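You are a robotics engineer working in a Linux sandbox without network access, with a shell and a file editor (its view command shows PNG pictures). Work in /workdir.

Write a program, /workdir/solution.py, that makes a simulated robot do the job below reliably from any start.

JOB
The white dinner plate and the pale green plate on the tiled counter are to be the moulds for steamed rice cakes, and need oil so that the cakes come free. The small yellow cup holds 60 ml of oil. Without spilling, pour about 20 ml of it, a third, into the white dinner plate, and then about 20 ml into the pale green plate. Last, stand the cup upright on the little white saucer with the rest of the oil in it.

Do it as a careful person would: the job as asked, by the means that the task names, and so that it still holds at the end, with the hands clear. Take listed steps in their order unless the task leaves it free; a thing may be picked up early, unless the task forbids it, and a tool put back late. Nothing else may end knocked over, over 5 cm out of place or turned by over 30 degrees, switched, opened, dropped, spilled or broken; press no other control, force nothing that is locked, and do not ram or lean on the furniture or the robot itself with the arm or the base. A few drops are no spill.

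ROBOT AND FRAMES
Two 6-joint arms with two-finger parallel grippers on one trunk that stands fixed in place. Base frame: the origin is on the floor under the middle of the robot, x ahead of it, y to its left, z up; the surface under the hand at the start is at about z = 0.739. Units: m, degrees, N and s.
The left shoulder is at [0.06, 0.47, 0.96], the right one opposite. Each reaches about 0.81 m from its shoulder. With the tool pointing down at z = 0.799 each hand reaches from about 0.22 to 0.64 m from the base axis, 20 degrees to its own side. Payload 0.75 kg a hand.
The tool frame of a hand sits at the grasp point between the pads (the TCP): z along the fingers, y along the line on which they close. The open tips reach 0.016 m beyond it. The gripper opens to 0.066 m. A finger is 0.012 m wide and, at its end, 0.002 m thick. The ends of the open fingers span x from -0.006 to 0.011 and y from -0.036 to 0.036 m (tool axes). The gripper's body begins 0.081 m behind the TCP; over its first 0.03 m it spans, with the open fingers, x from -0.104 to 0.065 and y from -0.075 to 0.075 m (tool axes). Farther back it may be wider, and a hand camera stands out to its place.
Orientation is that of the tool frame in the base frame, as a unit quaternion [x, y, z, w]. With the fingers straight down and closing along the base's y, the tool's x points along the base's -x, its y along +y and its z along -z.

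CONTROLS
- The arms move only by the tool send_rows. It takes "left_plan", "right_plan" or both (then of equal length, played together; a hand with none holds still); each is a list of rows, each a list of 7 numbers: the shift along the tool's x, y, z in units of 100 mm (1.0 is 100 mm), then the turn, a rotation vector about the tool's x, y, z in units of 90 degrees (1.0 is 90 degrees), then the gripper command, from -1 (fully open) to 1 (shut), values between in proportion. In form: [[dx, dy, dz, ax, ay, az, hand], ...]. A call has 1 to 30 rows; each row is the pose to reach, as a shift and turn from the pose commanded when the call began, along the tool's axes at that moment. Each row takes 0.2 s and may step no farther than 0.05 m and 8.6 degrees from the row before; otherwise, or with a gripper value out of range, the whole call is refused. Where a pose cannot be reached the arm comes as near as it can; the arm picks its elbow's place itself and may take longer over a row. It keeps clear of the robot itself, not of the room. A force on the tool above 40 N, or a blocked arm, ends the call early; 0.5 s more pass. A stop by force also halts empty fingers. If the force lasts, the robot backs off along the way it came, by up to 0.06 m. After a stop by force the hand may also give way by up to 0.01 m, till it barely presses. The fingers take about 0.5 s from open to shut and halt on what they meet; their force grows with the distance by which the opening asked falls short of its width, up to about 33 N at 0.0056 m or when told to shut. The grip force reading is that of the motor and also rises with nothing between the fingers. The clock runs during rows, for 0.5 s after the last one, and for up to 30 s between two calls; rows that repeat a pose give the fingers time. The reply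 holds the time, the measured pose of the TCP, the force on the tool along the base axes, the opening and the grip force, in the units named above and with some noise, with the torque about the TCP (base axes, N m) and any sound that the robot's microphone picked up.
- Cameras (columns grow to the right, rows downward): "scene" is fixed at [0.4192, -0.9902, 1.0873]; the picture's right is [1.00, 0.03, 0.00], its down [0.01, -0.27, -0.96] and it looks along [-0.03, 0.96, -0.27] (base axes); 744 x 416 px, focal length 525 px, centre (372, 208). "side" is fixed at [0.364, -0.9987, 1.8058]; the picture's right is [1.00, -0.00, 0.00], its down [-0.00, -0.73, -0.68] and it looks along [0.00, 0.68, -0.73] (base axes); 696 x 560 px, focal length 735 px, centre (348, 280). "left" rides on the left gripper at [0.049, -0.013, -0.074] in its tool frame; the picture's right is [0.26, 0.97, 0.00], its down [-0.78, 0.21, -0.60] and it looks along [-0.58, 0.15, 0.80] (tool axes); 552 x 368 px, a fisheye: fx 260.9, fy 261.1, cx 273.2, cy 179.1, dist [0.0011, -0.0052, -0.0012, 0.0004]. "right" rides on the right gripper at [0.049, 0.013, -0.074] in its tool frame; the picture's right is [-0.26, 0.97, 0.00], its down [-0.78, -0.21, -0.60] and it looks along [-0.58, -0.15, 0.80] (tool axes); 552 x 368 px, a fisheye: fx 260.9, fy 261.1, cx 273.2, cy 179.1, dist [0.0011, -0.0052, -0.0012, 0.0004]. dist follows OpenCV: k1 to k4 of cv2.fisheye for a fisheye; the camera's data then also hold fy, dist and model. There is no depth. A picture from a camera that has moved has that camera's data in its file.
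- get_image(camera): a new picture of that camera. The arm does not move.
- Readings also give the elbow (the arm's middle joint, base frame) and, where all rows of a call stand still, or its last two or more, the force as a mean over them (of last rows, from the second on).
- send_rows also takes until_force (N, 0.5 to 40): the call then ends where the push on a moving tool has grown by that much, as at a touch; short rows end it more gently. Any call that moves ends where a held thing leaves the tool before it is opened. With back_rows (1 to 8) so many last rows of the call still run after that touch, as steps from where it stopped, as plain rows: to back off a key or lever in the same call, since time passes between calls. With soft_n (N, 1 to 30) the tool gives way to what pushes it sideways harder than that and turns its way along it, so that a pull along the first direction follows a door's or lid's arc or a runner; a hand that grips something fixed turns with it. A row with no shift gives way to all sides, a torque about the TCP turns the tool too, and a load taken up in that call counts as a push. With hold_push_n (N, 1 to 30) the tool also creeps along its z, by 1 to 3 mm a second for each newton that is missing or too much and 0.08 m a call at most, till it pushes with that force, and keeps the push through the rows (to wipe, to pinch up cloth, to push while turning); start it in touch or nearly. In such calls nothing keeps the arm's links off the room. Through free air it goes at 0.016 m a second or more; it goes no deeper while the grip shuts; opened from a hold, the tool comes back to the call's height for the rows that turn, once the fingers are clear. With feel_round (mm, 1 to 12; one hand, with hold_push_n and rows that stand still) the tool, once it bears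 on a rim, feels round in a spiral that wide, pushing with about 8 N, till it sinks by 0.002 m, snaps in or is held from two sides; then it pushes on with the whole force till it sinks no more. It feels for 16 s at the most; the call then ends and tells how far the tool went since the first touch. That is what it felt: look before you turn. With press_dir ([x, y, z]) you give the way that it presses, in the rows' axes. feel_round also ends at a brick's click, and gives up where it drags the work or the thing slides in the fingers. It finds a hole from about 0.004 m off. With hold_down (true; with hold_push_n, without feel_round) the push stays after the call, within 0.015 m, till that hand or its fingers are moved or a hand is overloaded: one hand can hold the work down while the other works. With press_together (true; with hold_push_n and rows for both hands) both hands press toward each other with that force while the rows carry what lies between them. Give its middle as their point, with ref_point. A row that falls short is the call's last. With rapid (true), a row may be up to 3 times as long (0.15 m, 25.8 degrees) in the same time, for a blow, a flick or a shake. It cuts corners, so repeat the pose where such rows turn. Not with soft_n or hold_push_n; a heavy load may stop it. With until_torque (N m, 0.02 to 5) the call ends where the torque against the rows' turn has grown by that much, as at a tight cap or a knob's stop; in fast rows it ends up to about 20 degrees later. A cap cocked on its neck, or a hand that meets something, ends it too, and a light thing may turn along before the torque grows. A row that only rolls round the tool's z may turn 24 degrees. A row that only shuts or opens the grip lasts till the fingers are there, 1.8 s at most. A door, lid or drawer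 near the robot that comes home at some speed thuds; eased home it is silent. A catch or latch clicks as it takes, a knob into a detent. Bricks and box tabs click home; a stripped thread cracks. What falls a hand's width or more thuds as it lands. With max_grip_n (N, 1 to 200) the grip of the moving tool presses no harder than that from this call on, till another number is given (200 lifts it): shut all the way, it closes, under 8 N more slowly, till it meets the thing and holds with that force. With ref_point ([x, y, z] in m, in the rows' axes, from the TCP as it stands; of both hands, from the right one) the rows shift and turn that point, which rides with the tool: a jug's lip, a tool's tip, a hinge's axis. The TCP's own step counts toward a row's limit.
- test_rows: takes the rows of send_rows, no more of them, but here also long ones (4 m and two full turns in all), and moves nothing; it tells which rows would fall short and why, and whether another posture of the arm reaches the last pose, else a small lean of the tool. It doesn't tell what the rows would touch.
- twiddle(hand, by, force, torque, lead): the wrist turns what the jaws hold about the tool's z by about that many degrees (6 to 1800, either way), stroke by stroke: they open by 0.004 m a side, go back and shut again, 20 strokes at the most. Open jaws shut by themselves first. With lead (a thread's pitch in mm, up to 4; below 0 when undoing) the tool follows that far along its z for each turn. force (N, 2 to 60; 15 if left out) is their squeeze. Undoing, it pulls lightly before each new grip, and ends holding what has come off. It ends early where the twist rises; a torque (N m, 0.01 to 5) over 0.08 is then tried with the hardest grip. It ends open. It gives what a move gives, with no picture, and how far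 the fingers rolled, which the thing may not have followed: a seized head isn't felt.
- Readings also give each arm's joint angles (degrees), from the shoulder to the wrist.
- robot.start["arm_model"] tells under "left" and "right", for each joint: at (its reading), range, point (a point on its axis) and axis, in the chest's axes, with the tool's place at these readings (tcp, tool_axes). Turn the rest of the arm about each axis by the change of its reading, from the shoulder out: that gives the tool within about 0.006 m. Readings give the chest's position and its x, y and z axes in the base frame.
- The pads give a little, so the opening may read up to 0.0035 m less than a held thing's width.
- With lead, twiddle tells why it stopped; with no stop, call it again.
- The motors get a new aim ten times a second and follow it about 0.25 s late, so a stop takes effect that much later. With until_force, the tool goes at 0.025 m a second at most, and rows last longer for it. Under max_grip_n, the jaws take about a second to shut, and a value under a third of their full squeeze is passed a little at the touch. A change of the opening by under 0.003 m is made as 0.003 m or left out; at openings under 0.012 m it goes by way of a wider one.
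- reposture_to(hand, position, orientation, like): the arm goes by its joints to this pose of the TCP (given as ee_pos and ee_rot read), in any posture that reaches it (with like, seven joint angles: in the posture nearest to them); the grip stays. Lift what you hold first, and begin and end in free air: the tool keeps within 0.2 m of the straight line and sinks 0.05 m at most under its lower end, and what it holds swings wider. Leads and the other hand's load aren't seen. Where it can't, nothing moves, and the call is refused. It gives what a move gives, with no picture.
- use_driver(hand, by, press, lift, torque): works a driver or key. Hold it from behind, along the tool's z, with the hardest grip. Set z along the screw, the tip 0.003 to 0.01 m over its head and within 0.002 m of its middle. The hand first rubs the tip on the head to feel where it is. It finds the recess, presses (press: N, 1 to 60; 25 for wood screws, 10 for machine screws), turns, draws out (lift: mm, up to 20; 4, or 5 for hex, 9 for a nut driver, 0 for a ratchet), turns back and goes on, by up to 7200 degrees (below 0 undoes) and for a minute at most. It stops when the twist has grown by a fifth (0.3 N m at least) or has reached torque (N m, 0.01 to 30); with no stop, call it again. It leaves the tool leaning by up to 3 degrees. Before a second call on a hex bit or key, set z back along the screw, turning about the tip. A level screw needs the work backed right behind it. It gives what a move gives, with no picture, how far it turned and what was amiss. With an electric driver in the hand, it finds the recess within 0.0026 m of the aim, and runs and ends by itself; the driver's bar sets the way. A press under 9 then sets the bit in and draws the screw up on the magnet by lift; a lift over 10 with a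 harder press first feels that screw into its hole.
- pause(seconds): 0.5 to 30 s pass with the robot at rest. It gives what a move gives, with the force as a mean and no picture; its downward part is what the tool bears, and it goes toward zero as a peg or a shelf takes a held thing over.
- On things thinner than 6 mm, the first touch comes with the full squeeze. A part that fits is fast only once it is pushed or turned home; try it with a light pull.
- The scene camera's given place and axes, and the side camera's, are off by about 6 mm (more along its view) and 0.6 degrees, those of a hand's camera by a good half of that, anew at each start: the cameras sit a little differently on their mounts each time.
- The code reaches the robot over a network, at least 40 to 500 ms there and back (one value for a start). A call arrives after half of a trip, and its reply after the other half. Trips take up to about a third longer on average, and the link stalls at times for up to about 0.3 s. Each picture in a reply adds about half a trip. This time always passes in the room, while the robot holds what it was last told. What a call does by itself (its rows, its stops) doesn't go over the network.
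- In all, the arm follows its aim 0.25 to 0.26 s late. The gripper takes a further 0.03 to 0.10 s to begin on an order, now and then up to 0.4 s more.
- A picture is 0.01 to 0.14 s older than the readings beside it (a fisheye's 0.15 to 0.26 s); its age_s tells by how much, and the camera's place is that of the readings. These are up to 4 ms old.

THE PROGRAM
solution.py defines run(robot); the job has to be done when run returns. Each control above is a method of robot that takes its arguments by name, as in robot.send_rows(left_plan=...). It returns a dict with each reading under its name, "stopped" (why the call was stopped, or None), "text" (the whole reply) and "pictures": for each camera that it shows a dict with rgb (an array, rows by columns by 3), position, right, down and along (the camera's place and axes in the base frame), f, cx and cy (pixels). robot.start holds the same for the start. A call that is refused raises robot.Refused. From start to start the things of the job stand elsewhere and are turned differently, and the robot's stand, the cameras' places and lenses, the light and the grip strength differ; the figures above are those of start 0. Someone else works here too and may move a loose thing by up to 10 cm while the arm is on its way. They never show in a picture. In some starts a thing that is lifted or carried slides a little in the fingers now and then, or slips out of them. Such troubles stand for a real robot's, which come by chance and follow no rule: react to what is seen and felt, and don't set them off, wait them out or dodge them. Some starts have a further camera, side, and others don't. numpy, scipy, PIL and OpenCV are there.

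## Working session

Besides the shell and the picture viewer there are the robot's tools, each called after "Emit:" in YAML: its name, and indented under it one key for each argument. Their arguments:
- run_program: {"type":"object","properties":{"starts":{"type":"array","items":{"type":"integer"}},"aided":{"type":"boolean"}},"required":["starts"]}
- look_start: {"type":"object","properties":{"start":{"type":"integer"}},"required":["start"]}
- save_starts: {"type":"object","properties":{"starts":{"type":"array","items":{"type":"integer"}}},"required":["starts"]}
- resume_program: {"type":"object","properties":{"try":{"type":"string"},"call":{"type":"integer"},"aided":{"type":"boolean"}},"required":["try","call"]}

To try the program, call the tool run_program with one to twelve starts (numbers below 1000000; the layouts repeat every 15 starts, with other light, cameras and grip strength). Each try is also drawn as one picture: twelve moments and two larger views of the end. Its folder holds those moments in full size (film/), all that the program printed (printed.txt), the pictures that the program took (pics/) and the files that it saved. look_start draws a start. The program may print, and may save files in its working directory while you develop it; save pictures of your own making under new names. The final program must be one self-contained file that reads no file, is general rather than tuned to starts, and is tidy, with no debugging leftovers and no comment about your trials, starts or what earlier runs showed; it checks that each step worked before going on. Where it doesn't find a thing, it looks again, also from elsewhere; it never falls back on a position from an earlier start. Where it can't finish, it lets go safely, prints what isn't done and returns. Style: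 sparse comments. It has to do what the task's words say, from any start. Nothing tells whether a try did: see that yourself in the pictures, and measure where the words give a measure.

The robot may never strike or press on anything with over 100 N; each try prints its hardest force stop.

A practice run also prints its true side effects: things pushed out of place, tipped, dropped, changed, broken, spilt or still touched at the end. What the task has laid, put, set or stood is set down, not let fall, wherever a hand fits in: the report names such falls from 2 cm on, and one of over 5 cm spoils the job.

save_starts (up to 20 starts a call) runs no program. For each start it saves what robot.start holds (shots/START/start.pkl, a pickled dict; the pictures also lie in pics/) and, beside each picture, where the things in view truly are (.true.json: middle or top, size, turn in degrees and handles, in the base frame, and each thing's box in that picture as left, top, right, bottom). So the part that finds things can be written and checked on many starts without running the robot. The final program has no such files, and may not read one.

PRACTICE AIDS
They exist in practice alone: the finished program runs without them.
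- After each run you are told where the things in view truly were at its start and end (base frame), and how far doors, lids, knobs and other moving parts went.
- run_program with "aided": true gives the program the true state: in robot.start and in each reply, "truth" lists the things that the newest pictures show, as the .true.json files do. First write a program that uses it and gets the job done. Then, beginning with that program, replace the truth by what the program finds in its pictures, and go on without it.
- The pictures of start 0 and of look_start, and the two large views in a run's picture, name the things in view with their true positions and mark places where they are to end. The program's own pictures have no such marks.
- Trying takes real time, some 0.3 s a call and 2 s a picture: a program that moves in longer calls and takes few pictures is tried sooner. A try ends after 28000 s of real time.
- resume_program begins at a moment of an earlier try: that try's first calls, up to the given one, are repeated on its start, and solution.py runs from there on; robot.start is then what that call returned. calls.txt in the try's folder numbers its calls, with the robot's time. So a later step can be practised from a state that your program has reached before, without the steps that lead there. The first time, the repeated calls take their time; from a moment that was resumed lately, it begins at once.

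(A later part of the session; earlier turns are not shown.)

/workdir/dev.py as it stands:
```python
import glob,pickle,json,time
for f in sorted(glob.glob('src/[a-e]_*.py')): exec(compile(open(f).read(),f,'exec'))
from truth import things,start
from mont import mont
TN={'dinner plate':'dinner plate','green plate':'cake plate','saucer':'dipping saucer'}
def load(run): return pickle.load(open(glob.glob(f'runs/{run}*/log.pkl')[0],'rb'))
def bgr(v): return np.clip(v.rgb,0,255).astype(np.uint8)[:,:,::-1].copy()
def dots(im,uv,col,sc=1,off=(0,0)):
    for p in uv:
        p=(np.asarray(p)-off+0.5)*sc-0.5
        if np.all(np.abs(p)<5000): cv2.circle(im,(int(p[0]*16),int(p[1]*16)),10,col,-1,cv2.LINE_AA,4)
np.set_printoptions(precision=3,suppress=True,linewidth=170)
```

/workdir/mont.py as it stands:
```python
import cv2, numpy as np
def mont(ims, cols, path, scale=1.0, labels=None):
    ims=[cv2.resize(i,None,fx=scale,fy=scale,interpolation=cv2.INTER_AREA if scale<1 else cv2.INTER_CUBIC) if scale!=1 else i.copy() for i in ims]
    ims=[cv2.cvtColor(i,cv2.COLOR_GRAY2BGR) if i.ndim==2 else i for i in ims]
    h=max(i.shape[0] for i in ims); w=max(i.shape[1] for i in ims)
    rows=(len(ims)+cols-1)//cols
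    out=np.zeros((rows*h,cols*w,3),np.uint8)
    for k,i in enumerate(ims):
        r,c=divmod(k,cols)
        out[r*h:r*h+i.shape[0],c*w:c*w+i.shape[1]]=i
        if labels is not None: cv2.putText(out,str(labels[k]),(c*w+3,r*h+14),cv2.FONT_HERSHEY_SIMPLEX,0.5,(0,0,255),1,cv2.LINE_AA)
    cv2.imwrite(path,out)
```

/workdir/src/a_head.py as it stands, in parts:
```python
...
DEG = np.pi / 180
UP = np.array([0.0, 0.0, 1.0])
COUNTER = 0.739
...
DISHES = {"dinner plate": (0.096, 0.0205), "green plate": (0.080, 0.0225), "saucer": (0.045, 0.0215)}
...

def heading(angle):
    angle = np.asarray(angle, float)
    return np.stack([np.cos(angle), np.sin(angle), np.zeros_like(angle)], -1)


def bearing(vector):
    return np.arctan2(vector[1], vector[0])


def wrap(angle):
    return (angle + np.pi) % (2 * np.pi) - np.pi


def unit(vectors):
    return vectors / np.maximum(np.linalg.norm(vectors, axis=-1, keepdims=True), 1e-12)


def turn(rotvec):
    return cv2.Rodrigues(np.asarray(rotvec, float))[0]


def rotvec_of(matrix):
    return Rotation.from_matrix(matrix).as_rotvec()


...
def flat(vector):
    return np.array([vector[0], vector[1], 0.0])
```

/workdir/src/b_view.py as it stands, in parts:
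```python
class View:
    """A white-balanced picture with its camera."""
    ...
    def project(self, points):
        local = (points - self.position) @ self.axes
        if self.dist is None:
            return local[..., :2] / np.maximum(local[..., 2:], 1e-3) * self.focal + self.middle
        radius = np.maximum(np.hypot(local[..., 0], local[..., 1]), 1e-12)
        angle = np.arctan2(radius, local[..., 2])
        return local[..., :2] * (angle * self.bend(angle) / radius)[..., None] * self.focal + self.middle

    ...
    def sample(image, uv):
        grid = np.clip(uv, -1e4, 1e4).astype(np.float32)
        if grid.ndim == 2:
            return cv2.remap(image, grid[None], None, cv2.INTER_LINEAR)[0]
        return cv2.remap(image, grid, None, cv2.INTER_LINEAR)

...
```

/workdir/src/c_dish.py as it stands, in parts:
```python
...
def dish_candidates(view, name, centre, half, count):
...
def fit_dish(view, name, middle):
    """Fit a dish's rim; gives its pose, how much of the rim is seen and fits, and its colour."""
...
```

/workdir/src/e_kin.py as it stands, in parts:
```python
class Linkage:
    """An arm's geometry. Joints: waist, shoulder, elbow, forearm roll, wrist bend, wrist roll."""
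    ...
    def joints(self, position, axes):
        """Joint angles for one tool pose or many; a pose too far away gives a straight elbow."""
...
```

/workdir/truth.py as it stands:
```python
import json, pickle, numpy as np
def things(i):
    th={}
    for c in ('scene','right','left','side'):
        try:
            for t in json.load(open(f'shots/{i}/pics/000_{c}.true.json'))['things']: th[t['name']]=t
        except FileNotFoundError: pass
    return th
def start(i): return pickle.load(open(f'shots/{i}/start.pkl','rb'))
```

View /workdir/v/m.png

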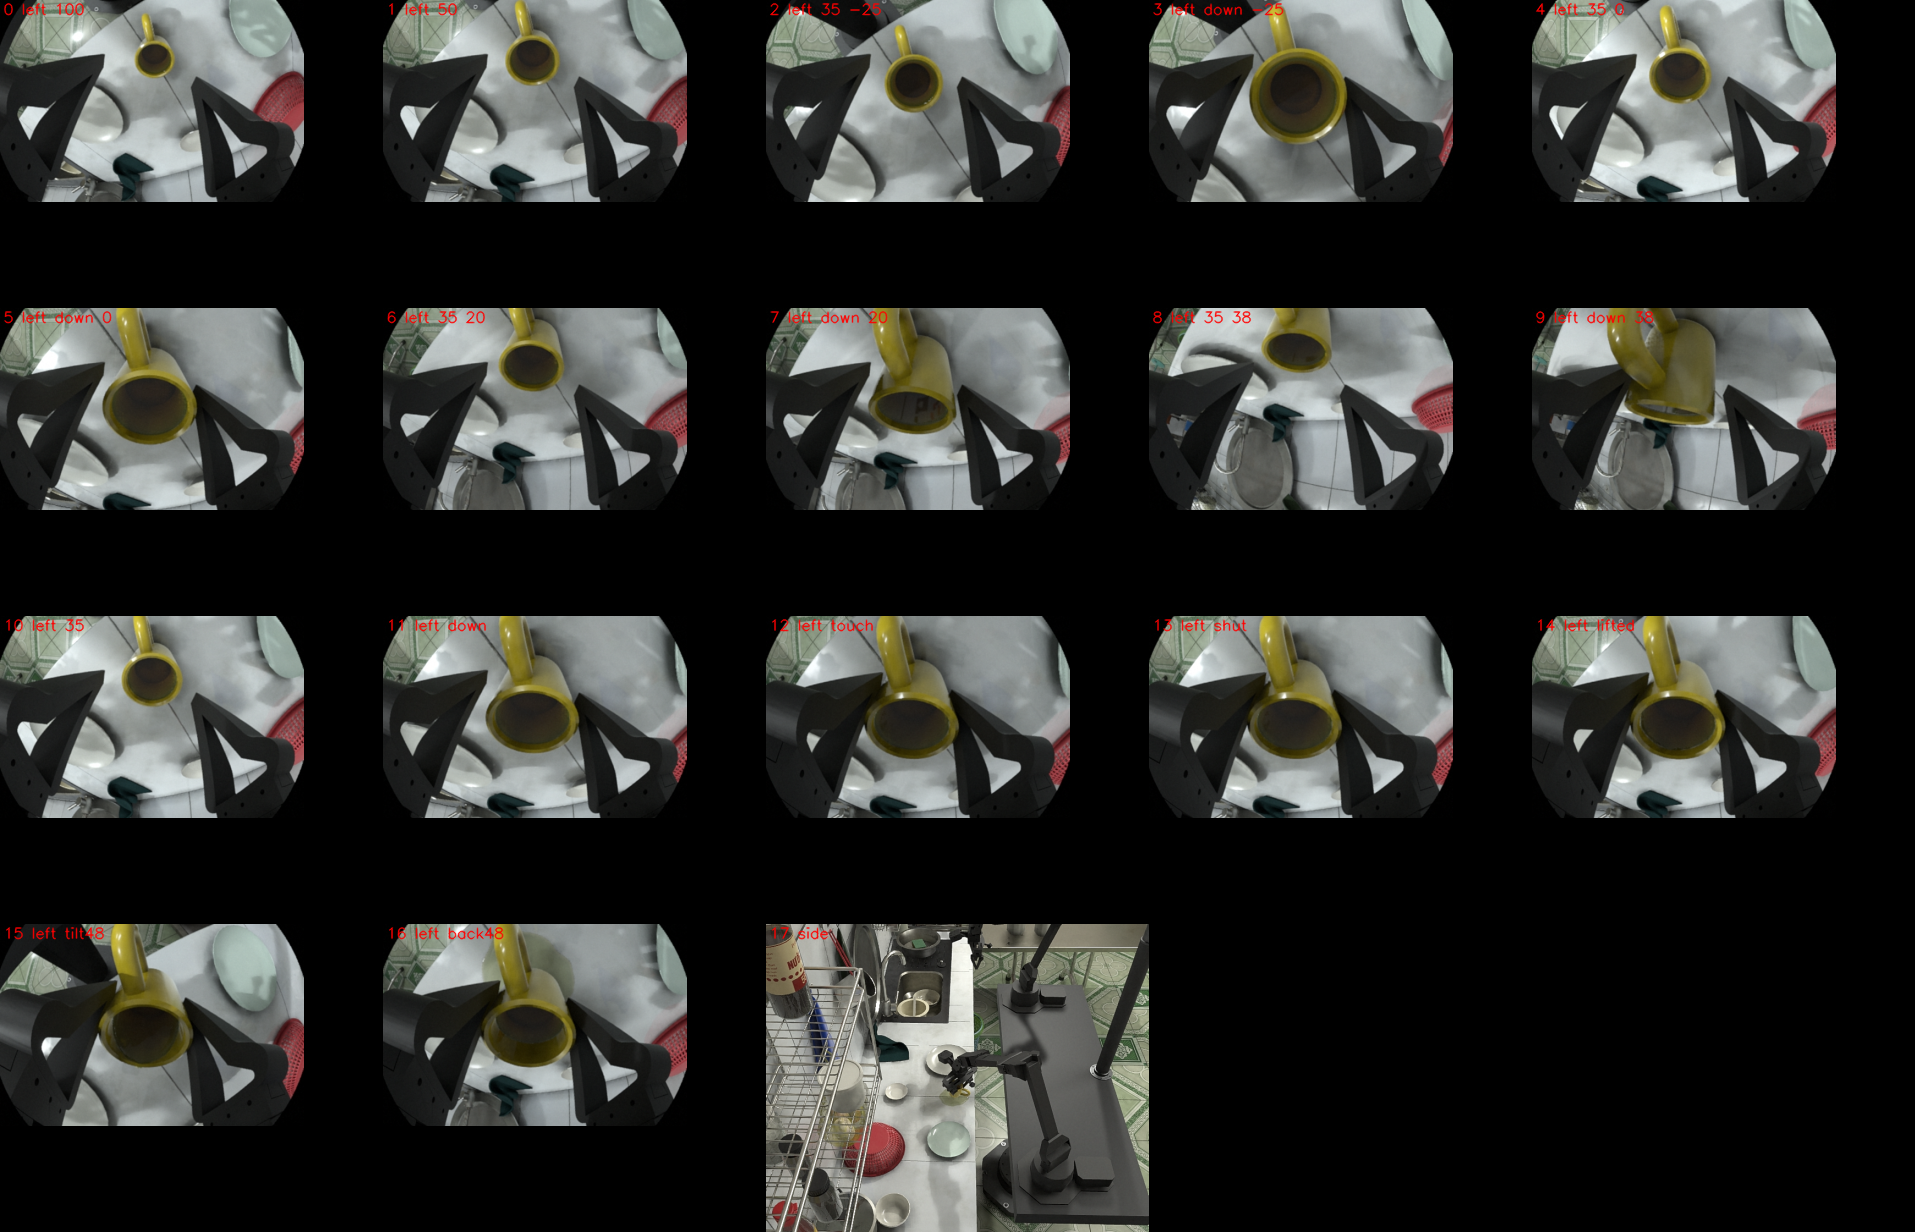

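```bash
cd /workdir && python3 -c "
from dev import *
s=start(0)
for h in ('left','right'):
    m=s['arm_model'][h]
    for k,v in m.items(): print(h,k,v)
    K=Linkage(m,np.array(s['chest position']))
    q=K.joints(np.array(s[h+'_ee_pos']),Rotation.from_quat(s[h+'_ee_rot']).as_matrix()); print(q/DEG, s[h+'_joint angles'], s[h+'_ee_pos'], s[h+'_ee_rot'])
    print({k:v for k,v in s['pictures'][h].items() if k!='rgb'})
for i in range(15):
    t=things(i); s=start(i)
    print(i,t['small cup']['foot_top_z'],t['small cup']['size'],t['dinner plate']['size'],t['dipping saucer']['size'],[ (k,v.get('yaw'),v['centre'][:2]) for k,v in t.items() if k in('bag of garlic',)],s['chest position'],s['chest axes'][0], s['arm_model']['left']['point'][1], s['arm_model']['left']['range']==start(0)['arm_model']['left']['range'])
"; cat t5.py | head -70; cat t6.py
```

```text
left at [53.73, 25.23, 0.0, 67.32, 0.0, 88.15, 53.58]
left range [[-175.0, 175.0], [-104.0, 70.0], [0.0, 0.0], [2.0, 178.0], [-175.0, 175.0], [-105.0, 126.0], [-175.0, 175.0]]
left point [[0.06, 0.47, -0.0481], [0.06, 0.47, 0.0], [0.06, 0.47, 0.0], [0.1675, 0.3235, 0.246], [0.2857, 0.1624, 0.2371], [0.3448, 0.0818, 0.2326], [0.3441, 0.0828, 0.1279]]
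left axis [[0.0, 0.0, -1.0], [0.8062, 0.5916, 0.0], [0.0, 0.0, 0.0], [0.8062, 0.5916, 0.0], [-0.591, 0.8054, 0.0445], [0.8062, 0.5916, 0.0], [0.0072, -0.0098, 0.9999]]
left slides [False, False, False, False, False, False, False]
left tcp [0.3435, 0.0838, 0.0329]
left tool_axes [[-1.0, 0.0019, 0.0065], [0.002, 1.0, 0.0098], [-0.0064, 0.0098, -0.9999]]
[-53.771  53.572  56.127   0.062  88.111 -53.659] [53.7, 25.2, 0.0, 67.3, 0.0, 88.1, 53.6] [0.3434, 0.0837, 0.9929] [0.001, 1.0, 0.005, -0.003]
{'position': array([0.294, 0.07 , 1.067]), 'right': array([-0.254,  0.967,  0.012]), 'down': array([0.779, 0.197, 0.595]), 'along': array([ 0.573,  0.16 , -0.804]), 'f': 260.9, 'cx': 273.2, 'cy': 179.1, 'fy': 261.1, 'dist': array([ 0.001, -0.005, -0.001,  0.   ]), 'model': 'fisheye', 'age_s': 0.22}
right at [40.41, 6.93, 0.0, 88.56, -0.03, 85.2, 40.31]
right range [[-175.0, 175.0], [-104.0, 70.0], [0.0, 0.0], [2.0, 178.0], [-175.0, 175.0], [-105.0, 126.0], [-175.0, 175.0]]
right point [[0.06, -0.47, -0.048], [0.06, -0.47, 0.0], [0.06, -0.47, 0.0], [0.1326, -0.4082, 0.2906], [0.2842, -0.2792, 0.2715], [0.36, -0.2146, 0.2619], [0.359, -0.2155, 0.1572]]
right axis [[0.0, 0.0, 1.0], [-0.6482, 0.7614, 0.0], [0.0, 0.0, 0.0], [-0.6482, 0.7614, 0.0], [0.758, 0.6453, -0.0957], [-0.6483, 0.7614, -0.0004], [-0.0088, -0.0081, -0.9999]]
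right slides [False, False, False, False, False, False, False]
right tcp [0.3583, -0.2163, 0.0622]
right tool_axes [[-1.0, -0.0009, 0.0081], [-0.0009, 1.0, -0.0081], [-0.0081, -0.0081, -0.9999]]
[40.406 71.889 77.414 -0.052 85.121 40.41 ] [40.4, 6.9, 0.0, 88.6, 0.0, 85.2, 40.3] [0.3583, -0.2164, 1.022] [0.0, 1.0, -0.004, -0.004]
{'position': array([ 0.31 , -0.203,  1.097]), 'right': array([ 0.255,  0.967, -0.009]), 'down': array([ 0.78 , -0.2  ,  0.593]), 'along': array([ 0.571, -0.158, -0.805]), 'f': 260.9, 'cx': 273.2, 'cy': 179.1, 'fy': 261.1, 'dist': array([ 0.001, -0.005, -0.001,  0.   ]), 'model': 'fisheye', 'age_s': 0.219}
0 [0.739, 0.794] [0.089, 0.051, 0.055] [0.192, 0.192, 0.021] [0.09, 0.09, 0.022] [('bag of garlic', -90.0, [0.689, 0.272])] [0.0001, 0.0, 0.9599] [1.0, -0.0002, 0.0] [0.06, 0.47, 0.0] True
1 [0.739, 0.794] [0.089, 0.051, 0.055] [0.192, 0.192, 0.021] [0.09, 0.09, 0.022] [('bag of garlic', -90.0, [0.689, 0.372])] [-0.0, 0.0, 0.96] [1.0, -0.0002, 0.0] [0.06, 0.47, 0.0] True
2 [0.739, 0.794] [0.089, 0.051, 0.055] [0.192, 0.192, 0.021] [0.09, 0.09, 0.022] [] [0.0, 0.0, 0.9601] [1.0, 0.0, 0.0] [0.06, 0.47, 0.0] True
3 [0.739, 0.794] [0.089, 0.051, 0.055] [0.192, 0.192, 0.021] [0.09, 0.09, 0.022] [('bag of garlic', -90.0, [0.689, 0.272])] [0.0, 0.0, 0.96] [1.0, -0.0002, 0.0] [0.06, 0.47, 0.0] True
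4 [0.739, 0.794] [0.089, 0.051, 0.055] [0.192, 0.192, 0.021] [0.09, 0.09, 0.022] [('bag of garlic', -90.0, [0.689, 0.372])] [0.0001, -0.0001, 0.9599] [1.0, 0.0, 0.0] [0.06, 0.47, 0.0] True
5 [0.739, 0.794] [0.089, 0.051, 0.055] [0.192, 0.192, 0.021] [0.09, 0.09, 0.022] [] [0.0, 0.0001, 0.96] [1.0, -0.0002, 0.0] [0.06, 0.47, 0.0] True
6 [0.739, 0.794] [0.089, 0.051, 0.055] [0.192, 0.192, 0.021] [0.09, 0.09, 0.022] [('bag of garlic', -90.0, [0.739, 0.422])] [-0.0001, 0.0001, 0.9599] [1.0, -0.0002, 0.0] [0.06, 0.47, 0.0] True
7 [0.739, 0.794] [0.089, 0.051, 0.055] [0.192, 0.192, 0.021] [0.09, 0.09, 0.022] [('bag of garlic', -90.0, [0.689, 0.372])] [0.0001, -0.0, 0.9599] [1.0, 0.0, 0.0] [0.06, 0.47, 0.0] True
8 [0.739, 0.794] [0.089, 0.051, 0.055] [0.192, 0.192, 0.021] [0.09, 0.09, 0.022] [] [-0.0001, 0.0, 0.96] [1.0, -0.0002, 0.0] [0.06, 0.47, 0.0] True
9 [0.739, 0.794] [0.089, 0.051, 0.055] [0.192, 0.192, 0.021] [0.09, 0.09, 0.022] [('bag of garlic', -90.0, [0.689, 0.422])] [-0.0, -0.0001, 0.9599] [1.0, -0.0002, 0.0] [0.06, 0.47, 0.0] True
10 [0.739, 0.794] [0.089, 0.051, 0.055] [0.192, 0.192, 0.021] [0.09, 0.09, 0.022] [('bag of garlic', -90.0, [0.689, 0.422])] [-0.0, -0.0001, 0.96] [1.0, 0.0, 0.0] [0.06, 0.47, 0.0] True
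11 [0.739, 0.794] [0.089, 0.051, 0.055] [0.192, 0.192, 0.021] [0.09, 0.09, 0.022] [('bag of garlic', -90.0, [0.689, 0.322])] [0.0001, 0.0, 0.9598] [1.0, 0.0, 0.0] [0.06, 0.47, 0.0] True
12 [0.739, 0.794] [0.089, 0.051, 0.055] [0.192, 0.192, 0.021] [0.09, 0.09, 0.022] [('bag of garlic', -90.0, [0.689, 0.372])] [0.0001, 0.0001, 0.9599] [1.0, -0.0002, 0.0] [0.06, 0.47, 0.0] True
13 [0.739, 0.794] [0.089, 0.051, 0.055] [0.192, 0.192, 0.021] [0.09, 0.09, 0.022] [('bag of garlic', -90.0, [0.689, 0.372])] [0.0, 0.0, 0.9598] [1.0, -0.0002, 0.0] [0.06, 0.47, 0.0] True
14 [0.739, 0.794] [0.089, 0.051, 0.055] [0.192, 0.192, 0.021] [0.09, 0.09, 0.022] [('bag of garlic', -90.0, [0.689, 0.372])] [-0.0002, 0.0002, 0.96] [1.0, 0.0, 0.0] [0.06, 0.47, 0.0] True
from dev import *
from scipy.optimize import minimize, least_squares
# joint calibration of rim profile on close-ups
sets=[('006',2,'left',(3,5,7,11,13,14,16)),('004',0,'right',(0,1,3,4,20))]
V=[]
for run,st,h,idx in sets:
    log=load(run); g=View(start(st)['pictures'][h]).gain
    for i in idx:
        v=View(log[i]['pic'],g); l=log[i]['last']; p=np.array(l[h+'_ee_pos']); R=Rotation.from_quat(l[h+'_ee_rot']).as_matrix()
        ln=float(log[i]['tag'].split()[1]) if log[i]['tag'].startswith('down ') else (4 if run=='006' else 12)
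        ax=R@np.array([-np.sin(ln*DEG),0,-np.cos(ln*DEG)])
        m=p+ax*(0.016 if log[i]['tag']!='above40' else -0.022)
        V.append([v,(m,ax),f'{run}/{i}'])
def parts(v,pose,prof,n=72):
    global RIM
    import dev
    dev.RIM=prof
    P,N=rim_outline(v,pose,n)
    out=ring(pose,n); near=out@unit(np.cross(pose[1],np.cross(v.position-pose[0],pose[1])))
    return P,N,near
def edge_img(v):
    l=np.log(v.rgb+0.1*v.white)
    return np.dstack([l.mean(-1),1.5*((l[...,0]+l[...,1])/2-l[...,2])]).astype(np.float32)
def score(v,pose,prof,sig,full):
    P,N,near=parts(v,pose,prof)
    L=v.E[sig]
    d=np.linalg.norm(P-v.position,axis=1)[:,None]/261*max(0.5,sig*0.7)
    g=v.sample(L,v.project(P+N*d))-v.sample(L,v.project(P-N*d))
    s=np.sqrt(np.maximum(-g[:,1],0)**2+g[:,0]**2+1e-4)**0.7
    w=np.concatenate([(near<0.1)*1.0+(near>=0.1)*full*0.7,(near>0.2)*1.0+(near<=0.2)*full])
    return (s*w).sum()
prof=np.array([[25.5,-1.6],[23.4,0],[23.3,0],[21.2,-1.6]])/1000
for e in V:
    v=e[0]; v.E={s:cv2.GaussianBlur(edge_img(v),(0,0),s) for s in (4,2,1,0.3)}
    best=None
    rng=np.random.default_rng(0)
    for k in range(10):
        c=np.r_[rng.normal(0,3,3),0,0] if k else np.zeros(5)
        for sig in (4,2,1):
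            r=minimize(lambda c:-score(v,posed(e[1],c*[1e-3,1e-3,1e-3,DEG,DEG]),prof,sig,0)+0.02*(c[3]**2+c[4]**2),c,method='Nelder-Mead',options=dict(initial_simplex=c+np.vstack([np.zeros(5),np.eye(5)*sig*0.5]),xatol=0.03,fatol=0.01)); c=r.x
        if best is None or r.fun<best[0]: best=(r.fun,c)
    e[1]=posed(e[1],best[1]*[1e-3,1e-3,1e-3,DEG,DEG])
def mk(x): return np.array([[25.5,-x[0]],[x[1],0],[x[2],0],[x[3],-x[4]]])/1000
x=np.array([1.6,23.6,23.1,21.2,1.6])
for it in range(5):
    x=minimize(lambda x:-sum(score(e[0],e[1],mk(x),0.3,1) for e in V),x,method='Nelder-Mead',options=dict(initial_simplex=x+np.vstack([np.zeros(5),np.eye(5)*0.3]),xatol=0.02,fatol=0.01)).x
    for e in V:
        c=minimize(lambda c:-score(e[0],posed(e[1],c*[1e-3,1e-3,1e-3,DEG,DEG]),mk(x),0.3,1),np.zeros(5),method='Nelder-Mead',options=dict(initial_simplex=np.vstack([np.zeros(5),np.eye(5)*0.3]),xatol=0.02,fatol=0.01)).x
        e[1]=posed(e[1],c*[1e-3,1e-3,1e-3,DEG,DEG])
    print(x)
ims=[]
for v,pose,tag in V:
    print(tag,pose[0],pose[1][:2]/DEG)
    ctr=v.project(pose[0]); r=int(0.031*261/np.linalg.norm(pose[0]-v.position)); x0,y0=int(ctr[0])-r,int(ctr[1])-r
    im=cv2.resize(cv2.copyMakeBorder(bgr(v),99,99,99,99,0)[y0+99:y0+99+2*r,x0+99:x0+99+2*r],(560,560),interpolation=cv2.INTER_CUBIC)
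    im=cv2.convertScaleAbs(im,alpha=1.5)
    dots(im,v.project(parts(v,pose,mk(x),48)[0]),(0,0,255),280/r,(x0,y0)); ims.append(im)
pickle.dump([(t,p) for _,p,t in V],open('poses.pkl','wb'))
mont([ims[k] for k in (0,1,2,4,6,11)],3,'v/m.png')
from dev import *
P=dict(pickle.load(open('poses.pkl','rb')))
rng=np.random.default_rng(0); ims=[];lab=[]
for tag,pose in P.items():
    run,i=tag.split('/'); log=load(run); e=log[int(i)]; v=View(e['pic'],View(start(2 if run=='006' else 0)['pictures'][e['cam']]).gain)
    t=time.time(); o=[]
    for k in range(6):
        c=track_cup(v,posed(pose,np.r_[rng.uniform(-.009,.009,3),rng.normal(0,2.5*DEG,2)]),0.012)
        L=oil_level(v,c)
        o.append(np.r_[(c['middle']-pose[0])*1e3,(c['axis']-pose[1])[:2]/DEG,c['fits'],(L['depth']*1e3,angle_between(L['up'],c['axis'])/DEG,L['support']) if L else (np.nan,)*3])
    o=np.array(o); print(tag,np.round(o.mean(0),1),np.round(o.std(0),1),round((time.time()-t)/6,2),e['truth']['small cup']['tilt'])
```

```bash
cd /workdir && df -h . | tail -1; ls runs/006_start2/pics | head -8; cat runs/006_start2/calls.txt | head -8; cat runs/006_start2/pics/$(ls runs/006_start2/pics | grep json | sed -n 6p) | head -c 700; echo; cat > t10.py <<'E'
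from dev import *
# fingertips on the plane across the ray
def fingertip(view, position, axes, tip):
    corner = position + axes @ tip
    ray = unit(corner - view.position)
    way = axes @ np.array([1.0, -np.sign(tip[1]), 1.0])
    way = unit(way - (way @ ray) * ray)
    span = np.arange(-0.008, 0.008, 0.0002)
    points = corner + span[:, None, None] * way + span[None, :, None] * np.cross(ray, way)
    grey = view.sample(view.grey, view.project(points))
    labels = ndimage.label(grey < 0.42 * view.white)[0]
    finger = labels == np.argmax(np.bincount(labels[0], minlength=2)[1:]) + 1
    rows, cols = np.nonzero(finger)
    if len(rows)==0: return None, grey
    end = rows >= rows.max() - 2
    ok = rows.max() < len(span) - 6 and np.ptp(cols[end]) < 12
    return (points[rows[end], cols[end]].mean(0) if ok else None), grey
ims=[]
for h in ('right','left'):
    T=[]
    for i in range(15):
        s=start(i); v=View(s['pictures'][h]); p=np.array(s[h+'_ee_pos']); R=Rotation.from_quat(s[h+'_ee_rot']).as_matrix()
        row=[]
        for sg in (-1,1):
            tip=np.array([0.0095,sg*0.0335,0.016])
            P,g=fingertip(v,p,R,tip); ims.append(np.uint8(np.clip(g/v.white*220,0,255)))
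            row+=list((R.T@(P-p)-tip)*1e3) if P is not None else [np.nan]*3
        T.append(row)
    T=np.array(T); print(h,np.round(np.nanmean(T,0),1),np.round(np.nanstd(T,0),1),np.isnan(T[:,::3]).sum(0)); print(np.round(T.T,1))
mont(ims,15,'v/m.png',1.3)
E
python3 t10.py
```

```text
/dev/vda        252G  1.6G   80G   2% /
000_left.json
000_left.png
000_right.json
000_right.png
000_scene.json
000_scene.png
000_side.json
000_side.png
1 2.8 s send_rows
2 5.2 s send_rows
3 6.2 s send_rows
4 6.2 s get_image
5 7.9 s send_rows
6 8.9 s send_rows
7 8.9 s get_image
8 10.6 s send_rows
{"position": [0.324, 0.0976, 0.9205], "right": [0.4856, 0.8742, 0.0014], "down": [0.7029, -0.3914, 0.5939], "along": [0.5198, -0.2874, -0.8045], "f": 260.9, "cx": 273.2, "cy": 179.1, "fy": 261.1, "dist": [0.0011, -0.0052, -0.0012, 0.0004], "model": "fisheye", "age_s": 0.244}
right [-1.6 -0.1 -0.8 -1.3  0.5 -0.7] [1.5 1.5 0.9 1.3 2.1 0.7] [0 1]
[[ 0.6 -0.8 -2.6 -4.3 -0.6 -3.8 -1.1  0.3 -0.7 -0.4 -3.8 -2.2 -2.9 -0.5 -1.4]
 [-2.   1.1 -0.8 -0.5  0.3  2.7 -0.6 -1.3  1.5  2.4  0.6 -1.7 -0.  -2.1 -1. ]
 [-0.8  0.3 -1.6 -2.2 -0.1 -0.3 -0.8 -0.5  0.5  1.  -1.3 -1.8 -1.3 -1.3 -1.1]
 [ 0.4 -0.3 -2.5 -4.1 -0.8 -3.  -1.   0.2  0.2 -0.2  nan -2.  -2.5 -1.2 -1.6]
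 [-1.4  4.1  2.7 -1.6  1.4 -0.1  1.1  0.1  2.3 -0.4  nan -0.1  3.5 -4.1 -0.9]
 [ 0.5 -1.1 -1.7 -1.4 -0.7 -1.3 -0.7  0.1 -0.4  0.   nan -0.9 -1.9  0.4 -0.5]]
left [-0.1 -0.8 -0.2 -0.3 -0.6  0.2] [2.1 1.7 1.  2.3 2.  1.1] [1 0]
[[ 0.  -1.5  2.4  0.   nan -1.2 -1.  -4.4  0.3  3.  -0.6  1.3 -1.1 -2.1  4. ]
 [-3.7 -0.8 -1.5 -2.9  nan  0.5 -2.5  0.1  0.4  1.2 -1.2  3.4 -0.8 -1.  -1.7]
 [-0.8 -0.8  0.7 -0.7  nan -0.4 -1.  -1.9  0.2  1.6 -0.5  1.3 -0.7 -1.1  1.4]
 [-1.1 -2.   2.3 -0.1  1.6 -1.7 -1.5 -4.6  0.6  3.8 -1.3  1.5 -1.9 -2.9  2.8]
 [-4.2  1.7 -0.3 -0.  -1.7 -0.6 -0.6 -0.8  1.4  3.7 -0.5  0.8 -2.5 -4.5 -1.2]
 [ 1.7 -1.7  1.2 -0.   1.5 -0.4 -0.3 -1.6 -0.4 -0.3 -0.3  0.2  0.4  1.   1.9]]
```

View /workdir/v/m.png

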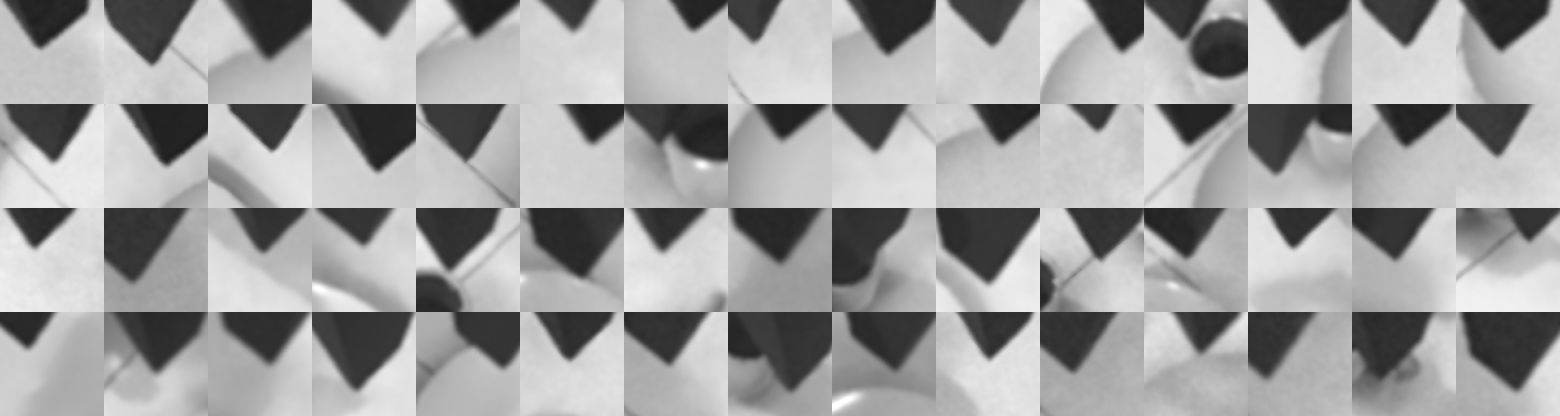

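```bash
cd /workdir && cat > src/f_arm.py <<'E'


LIMITS = np.array([[-170, 170], [12, 160], [22, 155], [-165, 165], [14, 120], [-165, 165]]) * DEG
EASE = np.array([10, 10, 25, 30, 16, 30]) * DEG
ROW_TIME = 0.2
FINGERTIP = np.array([0.0087, 0.0336, 0.016])


class Unfinished(Exception):
    """The job cannot be carried on."""


class Upset(Exception):
    """A step went wrong and has to be begun again."""


def hold_at(lean):
    """The cup's pose in the tool frame for a grasp that leans toward the camera's side."""
    axis = np.array([-np.sin(lean), 0.0, -np.cos(lean)])
    return GRASP_DEPTH * axis, axis


def stance(hold, place, facing, tilt=0.0):
    """Tool poses with the held cup's rim at place, the tool's x along facing, and the cup tipped away from it."""
    middle, axis = hold
    side = unit(np.cross(axis, [1.0, 0.0, 0.0]))
    tilt = np.asarray(tilt)[..., None]
    top, level = np.broadcast_arrays(UP * np.cos(tilt) - heading(facing) * np.sin(tilt), heading(facing + np.pi / 2))
    axes = np.stack([np.cross(level, top), level, top], -1) @ np.array([np.cross(side, axis), side, axis])
    return place - axes @ middle, axes


def ramp(seconds, ease):
    """Shares of a way for each row, with a gentle start and end."""
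    count = max(int(np.ceil((seconds + min(ease, 2 * np.sqrt(seconds * ease) - seconds + 1e9 * (seconds > ease))) / ROW_TIME)), 2)
    time = (np.arange(count) + 0.5) * ROW_TIME
    speed = np.minimum(np.minimum(time, time[::-1]), ease)
    return np.cumsum(speed) / speed.sum()


class Arm:
    """One arm with its camera. Its poses are corrected by errors: six joint offsets, the camera's shift and turn."""

    def __init__(self, robot, side, errors):
        self.robot, self.side, self.errors = robot, side, errors
        self.linkage = Linkage(robot.start["arm_model"][side], np.array(robot.start["chest position"]))
        self.read(robot.start)
        self.command = self.q.copy()
        self.grip = -1.0
        self.hold = None
        self.parked = False
        # How far each joint trails its command when it moves backward and forward.
        self.lag = np.array([[-0.15, -0.45, -0.25, -0.3, -0.4, -0.2], [0.15, 1.35, 0.4, 0.3, 0.0, 0.2]]) * DEG
        view = View(robot.start["pictures"][side])
        position, axes = self.linkage.pose(self.q)
        self.gain = view.gain
        self.mount = axes.T @ (view.position - position), axes.T @ view.axes

    def read(self, reply):
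        axes = Rotation.from_quat(reply[self.side + "_ee_rot"]).as_matrix()
        self.q = self.linkage.joints(np.array(reply[self.side + "_ee_pos"]), axes)
        self.width = reply[self.side + "_grip_width"]

    def pose(self):
        return self.linkage.pose(self.q + self.errors[:6])

    def joints(self, position, axes):
        return self.linkage.joints(position, axes) - self.errors[:6]

    def look(self, picture=None):
        view = View(picture or self.robot.get_image(camera=self.side)["pictures"][self.side], self.gain)
        axes = view.axes @ self.mount[1].T
        view.arm, view.q = self, self.linkage.joints(view.position - axes @ self.mount[0], axes)
        self.aim(view)
        return view

    def aim(self, view):
        """Set a view's camera by the errors as now known."""
        view.tool = position, axes = self.linkage.pose(view.q + self.errors[:6])
        view.position = position + axes @ (self.mount[0] + self.errors[6:9])
        view.axes = axes @ turn(self.errors[9:12]) @ self.mount[1]

    def strain(self, position, axes):
        """A cost that grows near the joints' limits and is infinite beyond them."""
        q = self.joints(position, axes)
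        room = np.minimum(q - LIMITS[:, 0], LIMITS[:, 1] - q) / EASE
        return np.where(room.min(-1) > 0, np.sum(np.clip(1 - room, 0, 1) ** 2, -1), np.inf)

    def effort(self, hold, place, facing):
        """The strain of standing the cup at a place and lifting it there."""
        return np.maximum(*(self.strain(*stance(hold, place + rise * UP, facing)) for rise in (0, CARRY)))

    def inward(self, place):
        return bearing(place - self.linkage.shoulder) + np.pi

    def within_reach(self, position, axes):
        wrist = position - self.linkage.hand * axes[:, 2] - self.linkage.shoulder
        most = np.sqrt((self.linkage.upper + self.linkage.fore - 0.004) ** 2 - wrist[2] ** 2)
        return position - unit(flat(wrist)) * max(np.linalg.norm(wrist[:2]) - most, 0), axes

    def send(self, path, **options):
        """Play joint commands as rows."""
        position, axes = self.linkage.pose(self.command)
        rows = []
        for q in path:
            goal = self.linkage.pose(q)
            rows.append([*(axes.T @ (goal[0] - position) * 10), *(rotvec_of(axes.T @ goal[1]) * 2 / np.pi), self.grip])
        reply = self.robot.send_rows(**{self.side + "_plan": np.array(rows).tolist()}, **options)
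        self.read(reply)
        self.command = path[-1]
        trouble = reply["stopped"] or next((key for key in reply if "out of reach" in key), None)
        if trouble:
            self.command = self.q.copy()
        if self.hold is not None and self.width < 0.043:
            self.hold = None
            raise Upset("the cup slipped out of the fingers")
        if trouble:
            raise Upset(f"the {self.side} arm was stopped ({trouble})")

    def follow(self, poses, learn=True):
        """Go through poses, leading each joint by its lag."""
        path = np.array([self.joints(*self.within_reach(*pose)) for pose in poses])
        lead, last, commands = self.command - self.q, self.q, [self.command]
        sense = np.zeros(6)
        for q in path:
            moving = np.abs(q - last) > 0.3 * DEG / len(path)
            sense = np.where(moving, np.sign(q - last), sense)
            wanted = np.where(sense > 0, self.lag[1], np.where(sense < 0, self.lag[0], lead))
            lead, last = lead + np.clip(wanted - lead, -1.0 * DEG, 1.0 * DEG), q
            commands += self.steps(commands[-1], q + lead)
        for first in range(1, len(commands), 30):
            self.send(commands[first:first + 30])
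        for way, sign in enumerate((-1, 1)):
            change = np.clip(self.command - self.q - self.lag[way], -0.5 * DEG, 0.5 * DEG)
            self.lag[way] += 0.8 * change * (sense == sign) * learn

    def steps(self, start, end):
        """Joint commands from start to end, none of them too far for one row."""
        (here, axes), (there, goal) = self.linkage.pose(start), self.linkage.pose(end)
        size = max(np.linalg.norm(there - here) / 0.048, np.linalg.norm(rotvec_of(axes.T @ goal)) / (8.4 * DEG),
                   np.abs(end - start).max() / (14 * DEG))
        return list(np.linspace(start, end, int(size) + 2)[1:])

    def route(self, start, end, pivot):
        """A way between two poses on which the pivot goes straight and the wrist does not wind up."""
        points = [position + axes @ pivot for position, axes in (start, end)]
        facings = [self.inward(position) + wrap(bearing(axes[:, 1]) + np.pi / 2 - self.inward(position))
                   for position, axes in (start, end)]
        first, last = (turn(-facing * UP) @ pose[1] for facing, pose in zip(facings, (start, end)))
        tip = rotvec_of(first.T @ last)

        def pose(share):
            axes = turn(np.interp(share, (0, 1), facings) * UP) @ first @ turn(share * tip)
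            return points[0] + share * (points[1] - points[0]) - axes @ pivot, axes

        return pose, np.hypot(facings[1] - facings[0], np.linalg.norm(tip))

    def move(self, goal, speed=None, spin=38 * DEG, learn=True):
        self.parked = False
        loaded = self.hold is not None
        speed = speed or (0.11 if loaded else 0.2)
        ease = 0.8 if loaded else 0.5
        start = self.pose()
        pose, angle = self.route(start, goal, self.hold[0] if loaded else np.zeros(3))
        seconds = max(np.linalg.norm(goal[0] - start[0]) / speed, angle / spin)
        legs = int(seconds / (28 * ROW_TIME - ease)) + 1
        for leg in range(legs):
            self.follow([pose((leg + share) / legs) for share in ramp(seconds / legs, ease)], learn)

    def settle(self, goal, tolerance, speed=None):
        """Move, and make up for what the joints' friction has left."""
        self.move(goal, speed)
        for _ in range(3):
            if np.linalg.norm(self.pose()[0] - self.within_reach(*goal)[0]) < tolerance:
                break
            self.move(goal, 0.05)

    def set_grip(self, grip, **options):
        self.grip = grip
        self.send([self.command] * 3, **options)
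E
python3 - <<'E'
import re
s=open('/workdir/src/f_arm.py').read()
s=s.replace("""    count = max(int(np.ceil((seconds + min(ease, 2 * np.sqrt(seconds * ease) - seconds + 1e9 * (seconds > ease))) / ROW_TIME)), 2)
""","""    total = seconds + ease if seconds > ease else 2 * np.sqrt(seconds * ease)
    count = max(int(np.ceil(total / ROW_TIME)), 2)
""")
open('/workdir/src/f_arm.py','w').write(s)
s=open('/workdir/src/a_head.py').read()
s=s.replace("""

def heading(""","""
GRASP_DEPTH = 0.018
CARRY = 0.042


def heading(""",1)
open('/workdir/src/a_head.py','w').write(s)
E
cat > t11.py <<'E'
from dev import *
for i in range(15):
    s=start(i); th=things(i); out=[]
    for h in ('left','right'):
        t=time.time(); v=View(s['pictures'][h]); t0=time.time()-t
        for name in DISHES:
            t=time.time(); best=None
            c=dish_candidates(v,name,np.array([0.52,0,0]),(0.22,0.48),3); t1=time.time()-t
            F=[fit_dish(v,name,m) for m in c]
            for f in F:
                if f and f['fits']>0.7 and f['seen']>0.3 and f['bright']>0.55:
                    e=(f['middle']-np.r_[th[TN[name]]['centre'][:2],COUNTER+DISHES[name][1]])*1e3
                    out.append(f"{h[0]} {name[:3]} {np.round(e).astype(int)} s{f['seen']:.2f} f{f['fits']:.2f} g{f['green']:.2f} b{f['bright']:.2f}")
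    print(i,' | '.join(out))
print(t0,t1,time.time()-t)
E
python3 t11.py
```

```text
0 l din [ -3  -7 -29] s0.38 f0.96 g-0.01 b0.95 | l din [ 39 588 -36] s0.81 f0.79 g0.07 b0.73 | l gre [ -23 -496   25] s0.38 f0.93 g-0.01 b0.95 | l gre [19  3  4] s0.82 f0.82 g0.07 b0.73 | r din [-11 -20   0] s0.86 f0.94 g-0.01 b0.89 | r gre [ -22 -555   37] s0.87 f0.70 g-0.01 b0.90 | r gre [ 13 -12 -26] s0.56 f0.99 g0.07 b0.68 | r sau [  1 -26 -15] s1.00 f0.95 g-0.02 b0.97
1 l din [-12  -8   6] s0.38 f0.89 g-0.01 b1.00 | l din [  4 469 -53] s1.00 f0.73 g0.06 b0.75 | l gre [ 5 -8  1] s1.00 f0.88 g0.06 b0.74 | l gre [  -5 -416   45] s0.38 f0.87 g-0.01 b1.00 | l sau [  0 -15  -2] s0.42 f0.78 g-0.02 b0.85 | r din [-12  17  -5] s0.94 f0.95 g-0.01 b0.91 | r sau [-26   9  25] s0.44 f0.94 g-0.02 b0.86
2 l din [13 49 37] s0.58 f0.71 g-0.01 b0.97 | l din [26  6 -7] s0.63 f0.96 g-0.01 b0.99 | l gre [ 2  8 -3] s0.94 f0.94 g0.07 b0.80 | l gre [  14 -366   57] s0.63 f0.96 g-0.01 b0.99 | l sau [17 19  0] s1.00 f1.00 g-0.02 b0.94 | r din [-8 -8  0] s0.95 f0.86 g-0.01 b0.93 | r din [ 10 479 -59] s0.53 f0.98 g0.06 b0.80 | r gre [ 10   1 -10] s0.53 f1.00 g0.06 b0.80 | r sau [  1 -14  -8] s0.61 f0.86 g-0.02 b0.93
3 l din [ 27   8 -16] s0.36 f0.88 g-0.01 b0.93 | l gre [-18  14  -1] s0.82 f0.89 g0.07 b0.72 | l gre [  -5 -483   38] s0.36 f0.88 g-0.01 b0.93 | r din [28 -4  5] s0.81 f0.98 g-0.01 b0.86 | r gre [-20  -4 -16] s1.00 f0.93 g0.07 b0.70 | r gre [  -3 -529   52] s0.81 f0.74 g-0.01 b0.87 | r sau [11 11  1] s1.00 f0.93 g-0.02 b0.91
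4 l din [ 58 483 -74] s1.00 f0.92 g0.07 b0.78 | l din [ 5 -6 -2] s0.46 f0.95 g-0.01 b0.99 | l gre [13 -6  2] s1.00 f0.93 g0.07 b0.78 | l gre [ -28 -423   47] s0.50 f0.83 g-0.01 b0.99 | r din [11 -8 -1] s0.93 f0.95 g-0.01 b0.93
5 l din [  6   3 -11] s1.00 f0.96 g-0.01 b1.01 | l gre [ -19 -404   47] s1.00 f0.82 g-0.01 b1.01 | l gre [-6  6 -9] s1.00 f1.00 g0.07 b0.81 | l sau [  2   6 -13] s0.53 f1.00 g-0.02 b1.02 | r din [14 -8 -7] s0.89 f0.94 g-0.01 b0.96 | r din [ 27 488 -70] s1.00 f0.72 g0.06 b0.78 | r gre [ -14 -445   48] s0.89 f0.78 g-0.01 b0.97 | r gre [  5  -4 -24] s1.00 f0.94 g0.06 b0.79
6 l din [ 4 -4 -1] s0.48 f0.93 g-0.01 b0.95 | l gre [13 -2  3] s1.00 f0.84 g0.06 b0.76 | l gre [  56 -435   44] s0.54 f0.97 g-0.01 b0.96 | l sau [ 5 -5 17] s0.78 f1.00 g-0.02 b0.98 | l sau [14 15  2] s1.00 f0.75 g-0.02 b0.80 | r din [-7 18 21] s0.94 f0.76 g-0.01 b0.89 | r din [-48 569 -52] s0.51 f1.00 g0.06 b0.75 | r gre [ 3 -1 15] s0.51 f1.00 g0.06 b0.75
7 l din [ 43  19 -17] s0.68 f1.00 g-0.01 b0.94 | l gre [  11 -430   40] s0.68 f1.00 g-0.01 b0.94 | l gre [-11  20   0] s0.82 f0.97 g0.06 b0.78 | l sau [12 32  0] s0.51 f1.00 g-0.02 b0.97 | l sau [ 5 53  2] s0.62 f0.73 g-0.02 b0.64 | r din [ 13 -13   9] s0.78 f0.96 g-0.01 b0.95 | r din [ 62 543 -62] s0.49 f0.88 g0.07 b0.78 | r gre [ 25 -10  -5] s0.51 f0.89 g0.07 b0.78 | r sau [ 15 -15  12] s1.00 f0.90 g-0.02 b0.96
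8 l gre [ 5 -5 -3] s1.00 f0.86 g0.07 b0.80 | l sau [-23  -9  28] s0.40 f1.00 g-0.02 b1.07 | r din [-4 -4 -4] s1.00 f0.96 g-0.01 b0.91 | r din [-43 458 -61] s0.47 f1.00 g0.07 b0.76 | r gre [ 3  0 -8] s0.48 f1.00 g0.07 b0.76
9 l din [-49 555 -47] s0.90 f0.72 g0.07 b0.85 | l din [-23   6  -6] s0.44 f0.87 g-0.01 b1.00 | l gre [8 8 3] s0.90 f0.84 g0.07 b0.85 | l gre [  32 -455   47] s0.44 f0.89 g-0.01 b1.00 | l sau [-10  -5   9] s0.64 f0.97 g-0.02 b1.02 | r din [-17 -15 -13] s0.88 f0.99 g-0.01 b0.93 | r din [-59 567 -61] s0.39 f0.87 g0.07 b0.78 | r gre [  39 -512   31] s0.88 f0.81 g-0.01 b0.93 | r gre [ 13   5 -31] s0.42 f1.00 g0.07 b0.77
10 l din [ -7  -5 -35] s0.43 f0.96 g-0.01 b0.99 | l din [ -6  27 -32] s0.49 f0.80 g-0.01 b0.98 | l gre [ 7 10 -1] s1.00 f0.93 g0.06 b0.75 | l gre [ -30 -399   30] s0.43 f0.96 g-0.01 b0.99 | l sau [ 18  -4 -28] s0.33 f1.00 g-0.02 b1.10 | r din [  8 -23   4] s0.82 f0.98 g-0.01 b0.93 | r gre [  5 -21 -27] s0.70 f0.93 g0.07 b0.69
11 l din [-18  -2  -9] s0.62 f0.97 g-0.01 b0.99 | l din [-15  18 -20] s0.71 f0.78 g-0.01 b0.99 | l gre [  -5 -437   39] s0.64 f0.79 g-0.01 b0.99 | l gre [-10   3 -12] s1.00 f0.89 g0.07 b0.75 | l gre [  -6 -414   42] s0.71 f0.74 g-0.01 b0.99 | r din [-21 551 -41] s0.50 f0.97 g0.07 b0.71 | r gre [-12  -6  17] s0.50 f0.98 g0.07 b0.71 | r sau [11 15 13] s1.00 f0.93 g-0.02 b0.87
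12 l gre [ 7  2 -8] s1.00 f0.97 g0.07 b0.79 | l gre [   4 -406   18] s0.31 f0.95 g-0.01 b1.05 | r din [-12  -8  -4] s0.92 f0.95 g-0.01 b0.91 | r din [-54 487 -58] s0.57 f0.78 g0.06 b0.79 | r gre [   6 -439   39] s0.93 f0.75 g-0.01 b0.92 | r gre [-22  -3 -14] s0.62 f1.00 g0.06 b0.79 | r sau [-10  -1 -23] s0.71 f0.94 g-0.02 b0.95
13 l din [ -1   4 -23] s0.33 f1.00 g-0.01 b0.99 | l gre [ 10   8 -13] s0.98 f0.97 g0.06 b0.78 | l gre [  40 -305   28] s0.33 f1.00 g-0.01 b0.99 | l sau [ 6  2 -8] s0.40 f1.00 g-0.02 b1.10 | r din [  3 -14  -5] s1.00 f0.99 g-0.01 b0.88 | r gre [ 23  -9 -11] s1.00 f0.97 g0.06 b0.71
14 l din [-16 -50 -20] s0.38 f0.93 g-0.01 b1.01 | l gre [ -21 -458   47] s0.38 f0.93 g-0.01 b1.01 | l gre [-21 -25 -18] s1.00 f0.80 g0.06 b0.76 | l sau [-14 -11 -35] s0.38 f0.93 g-0.01 b0.61 | r din [-3  5 -6] s0.88 f0.97 g-0.01 b0.90 | r din [  6 562 -55] s0.57 f0.88 g0.06 b0.71 | r gre [2 7 5] s0.57 f0.87 g0.06 b0.71
0.0038721561431884766 0.15708088874816895 0.18199586868286133
```

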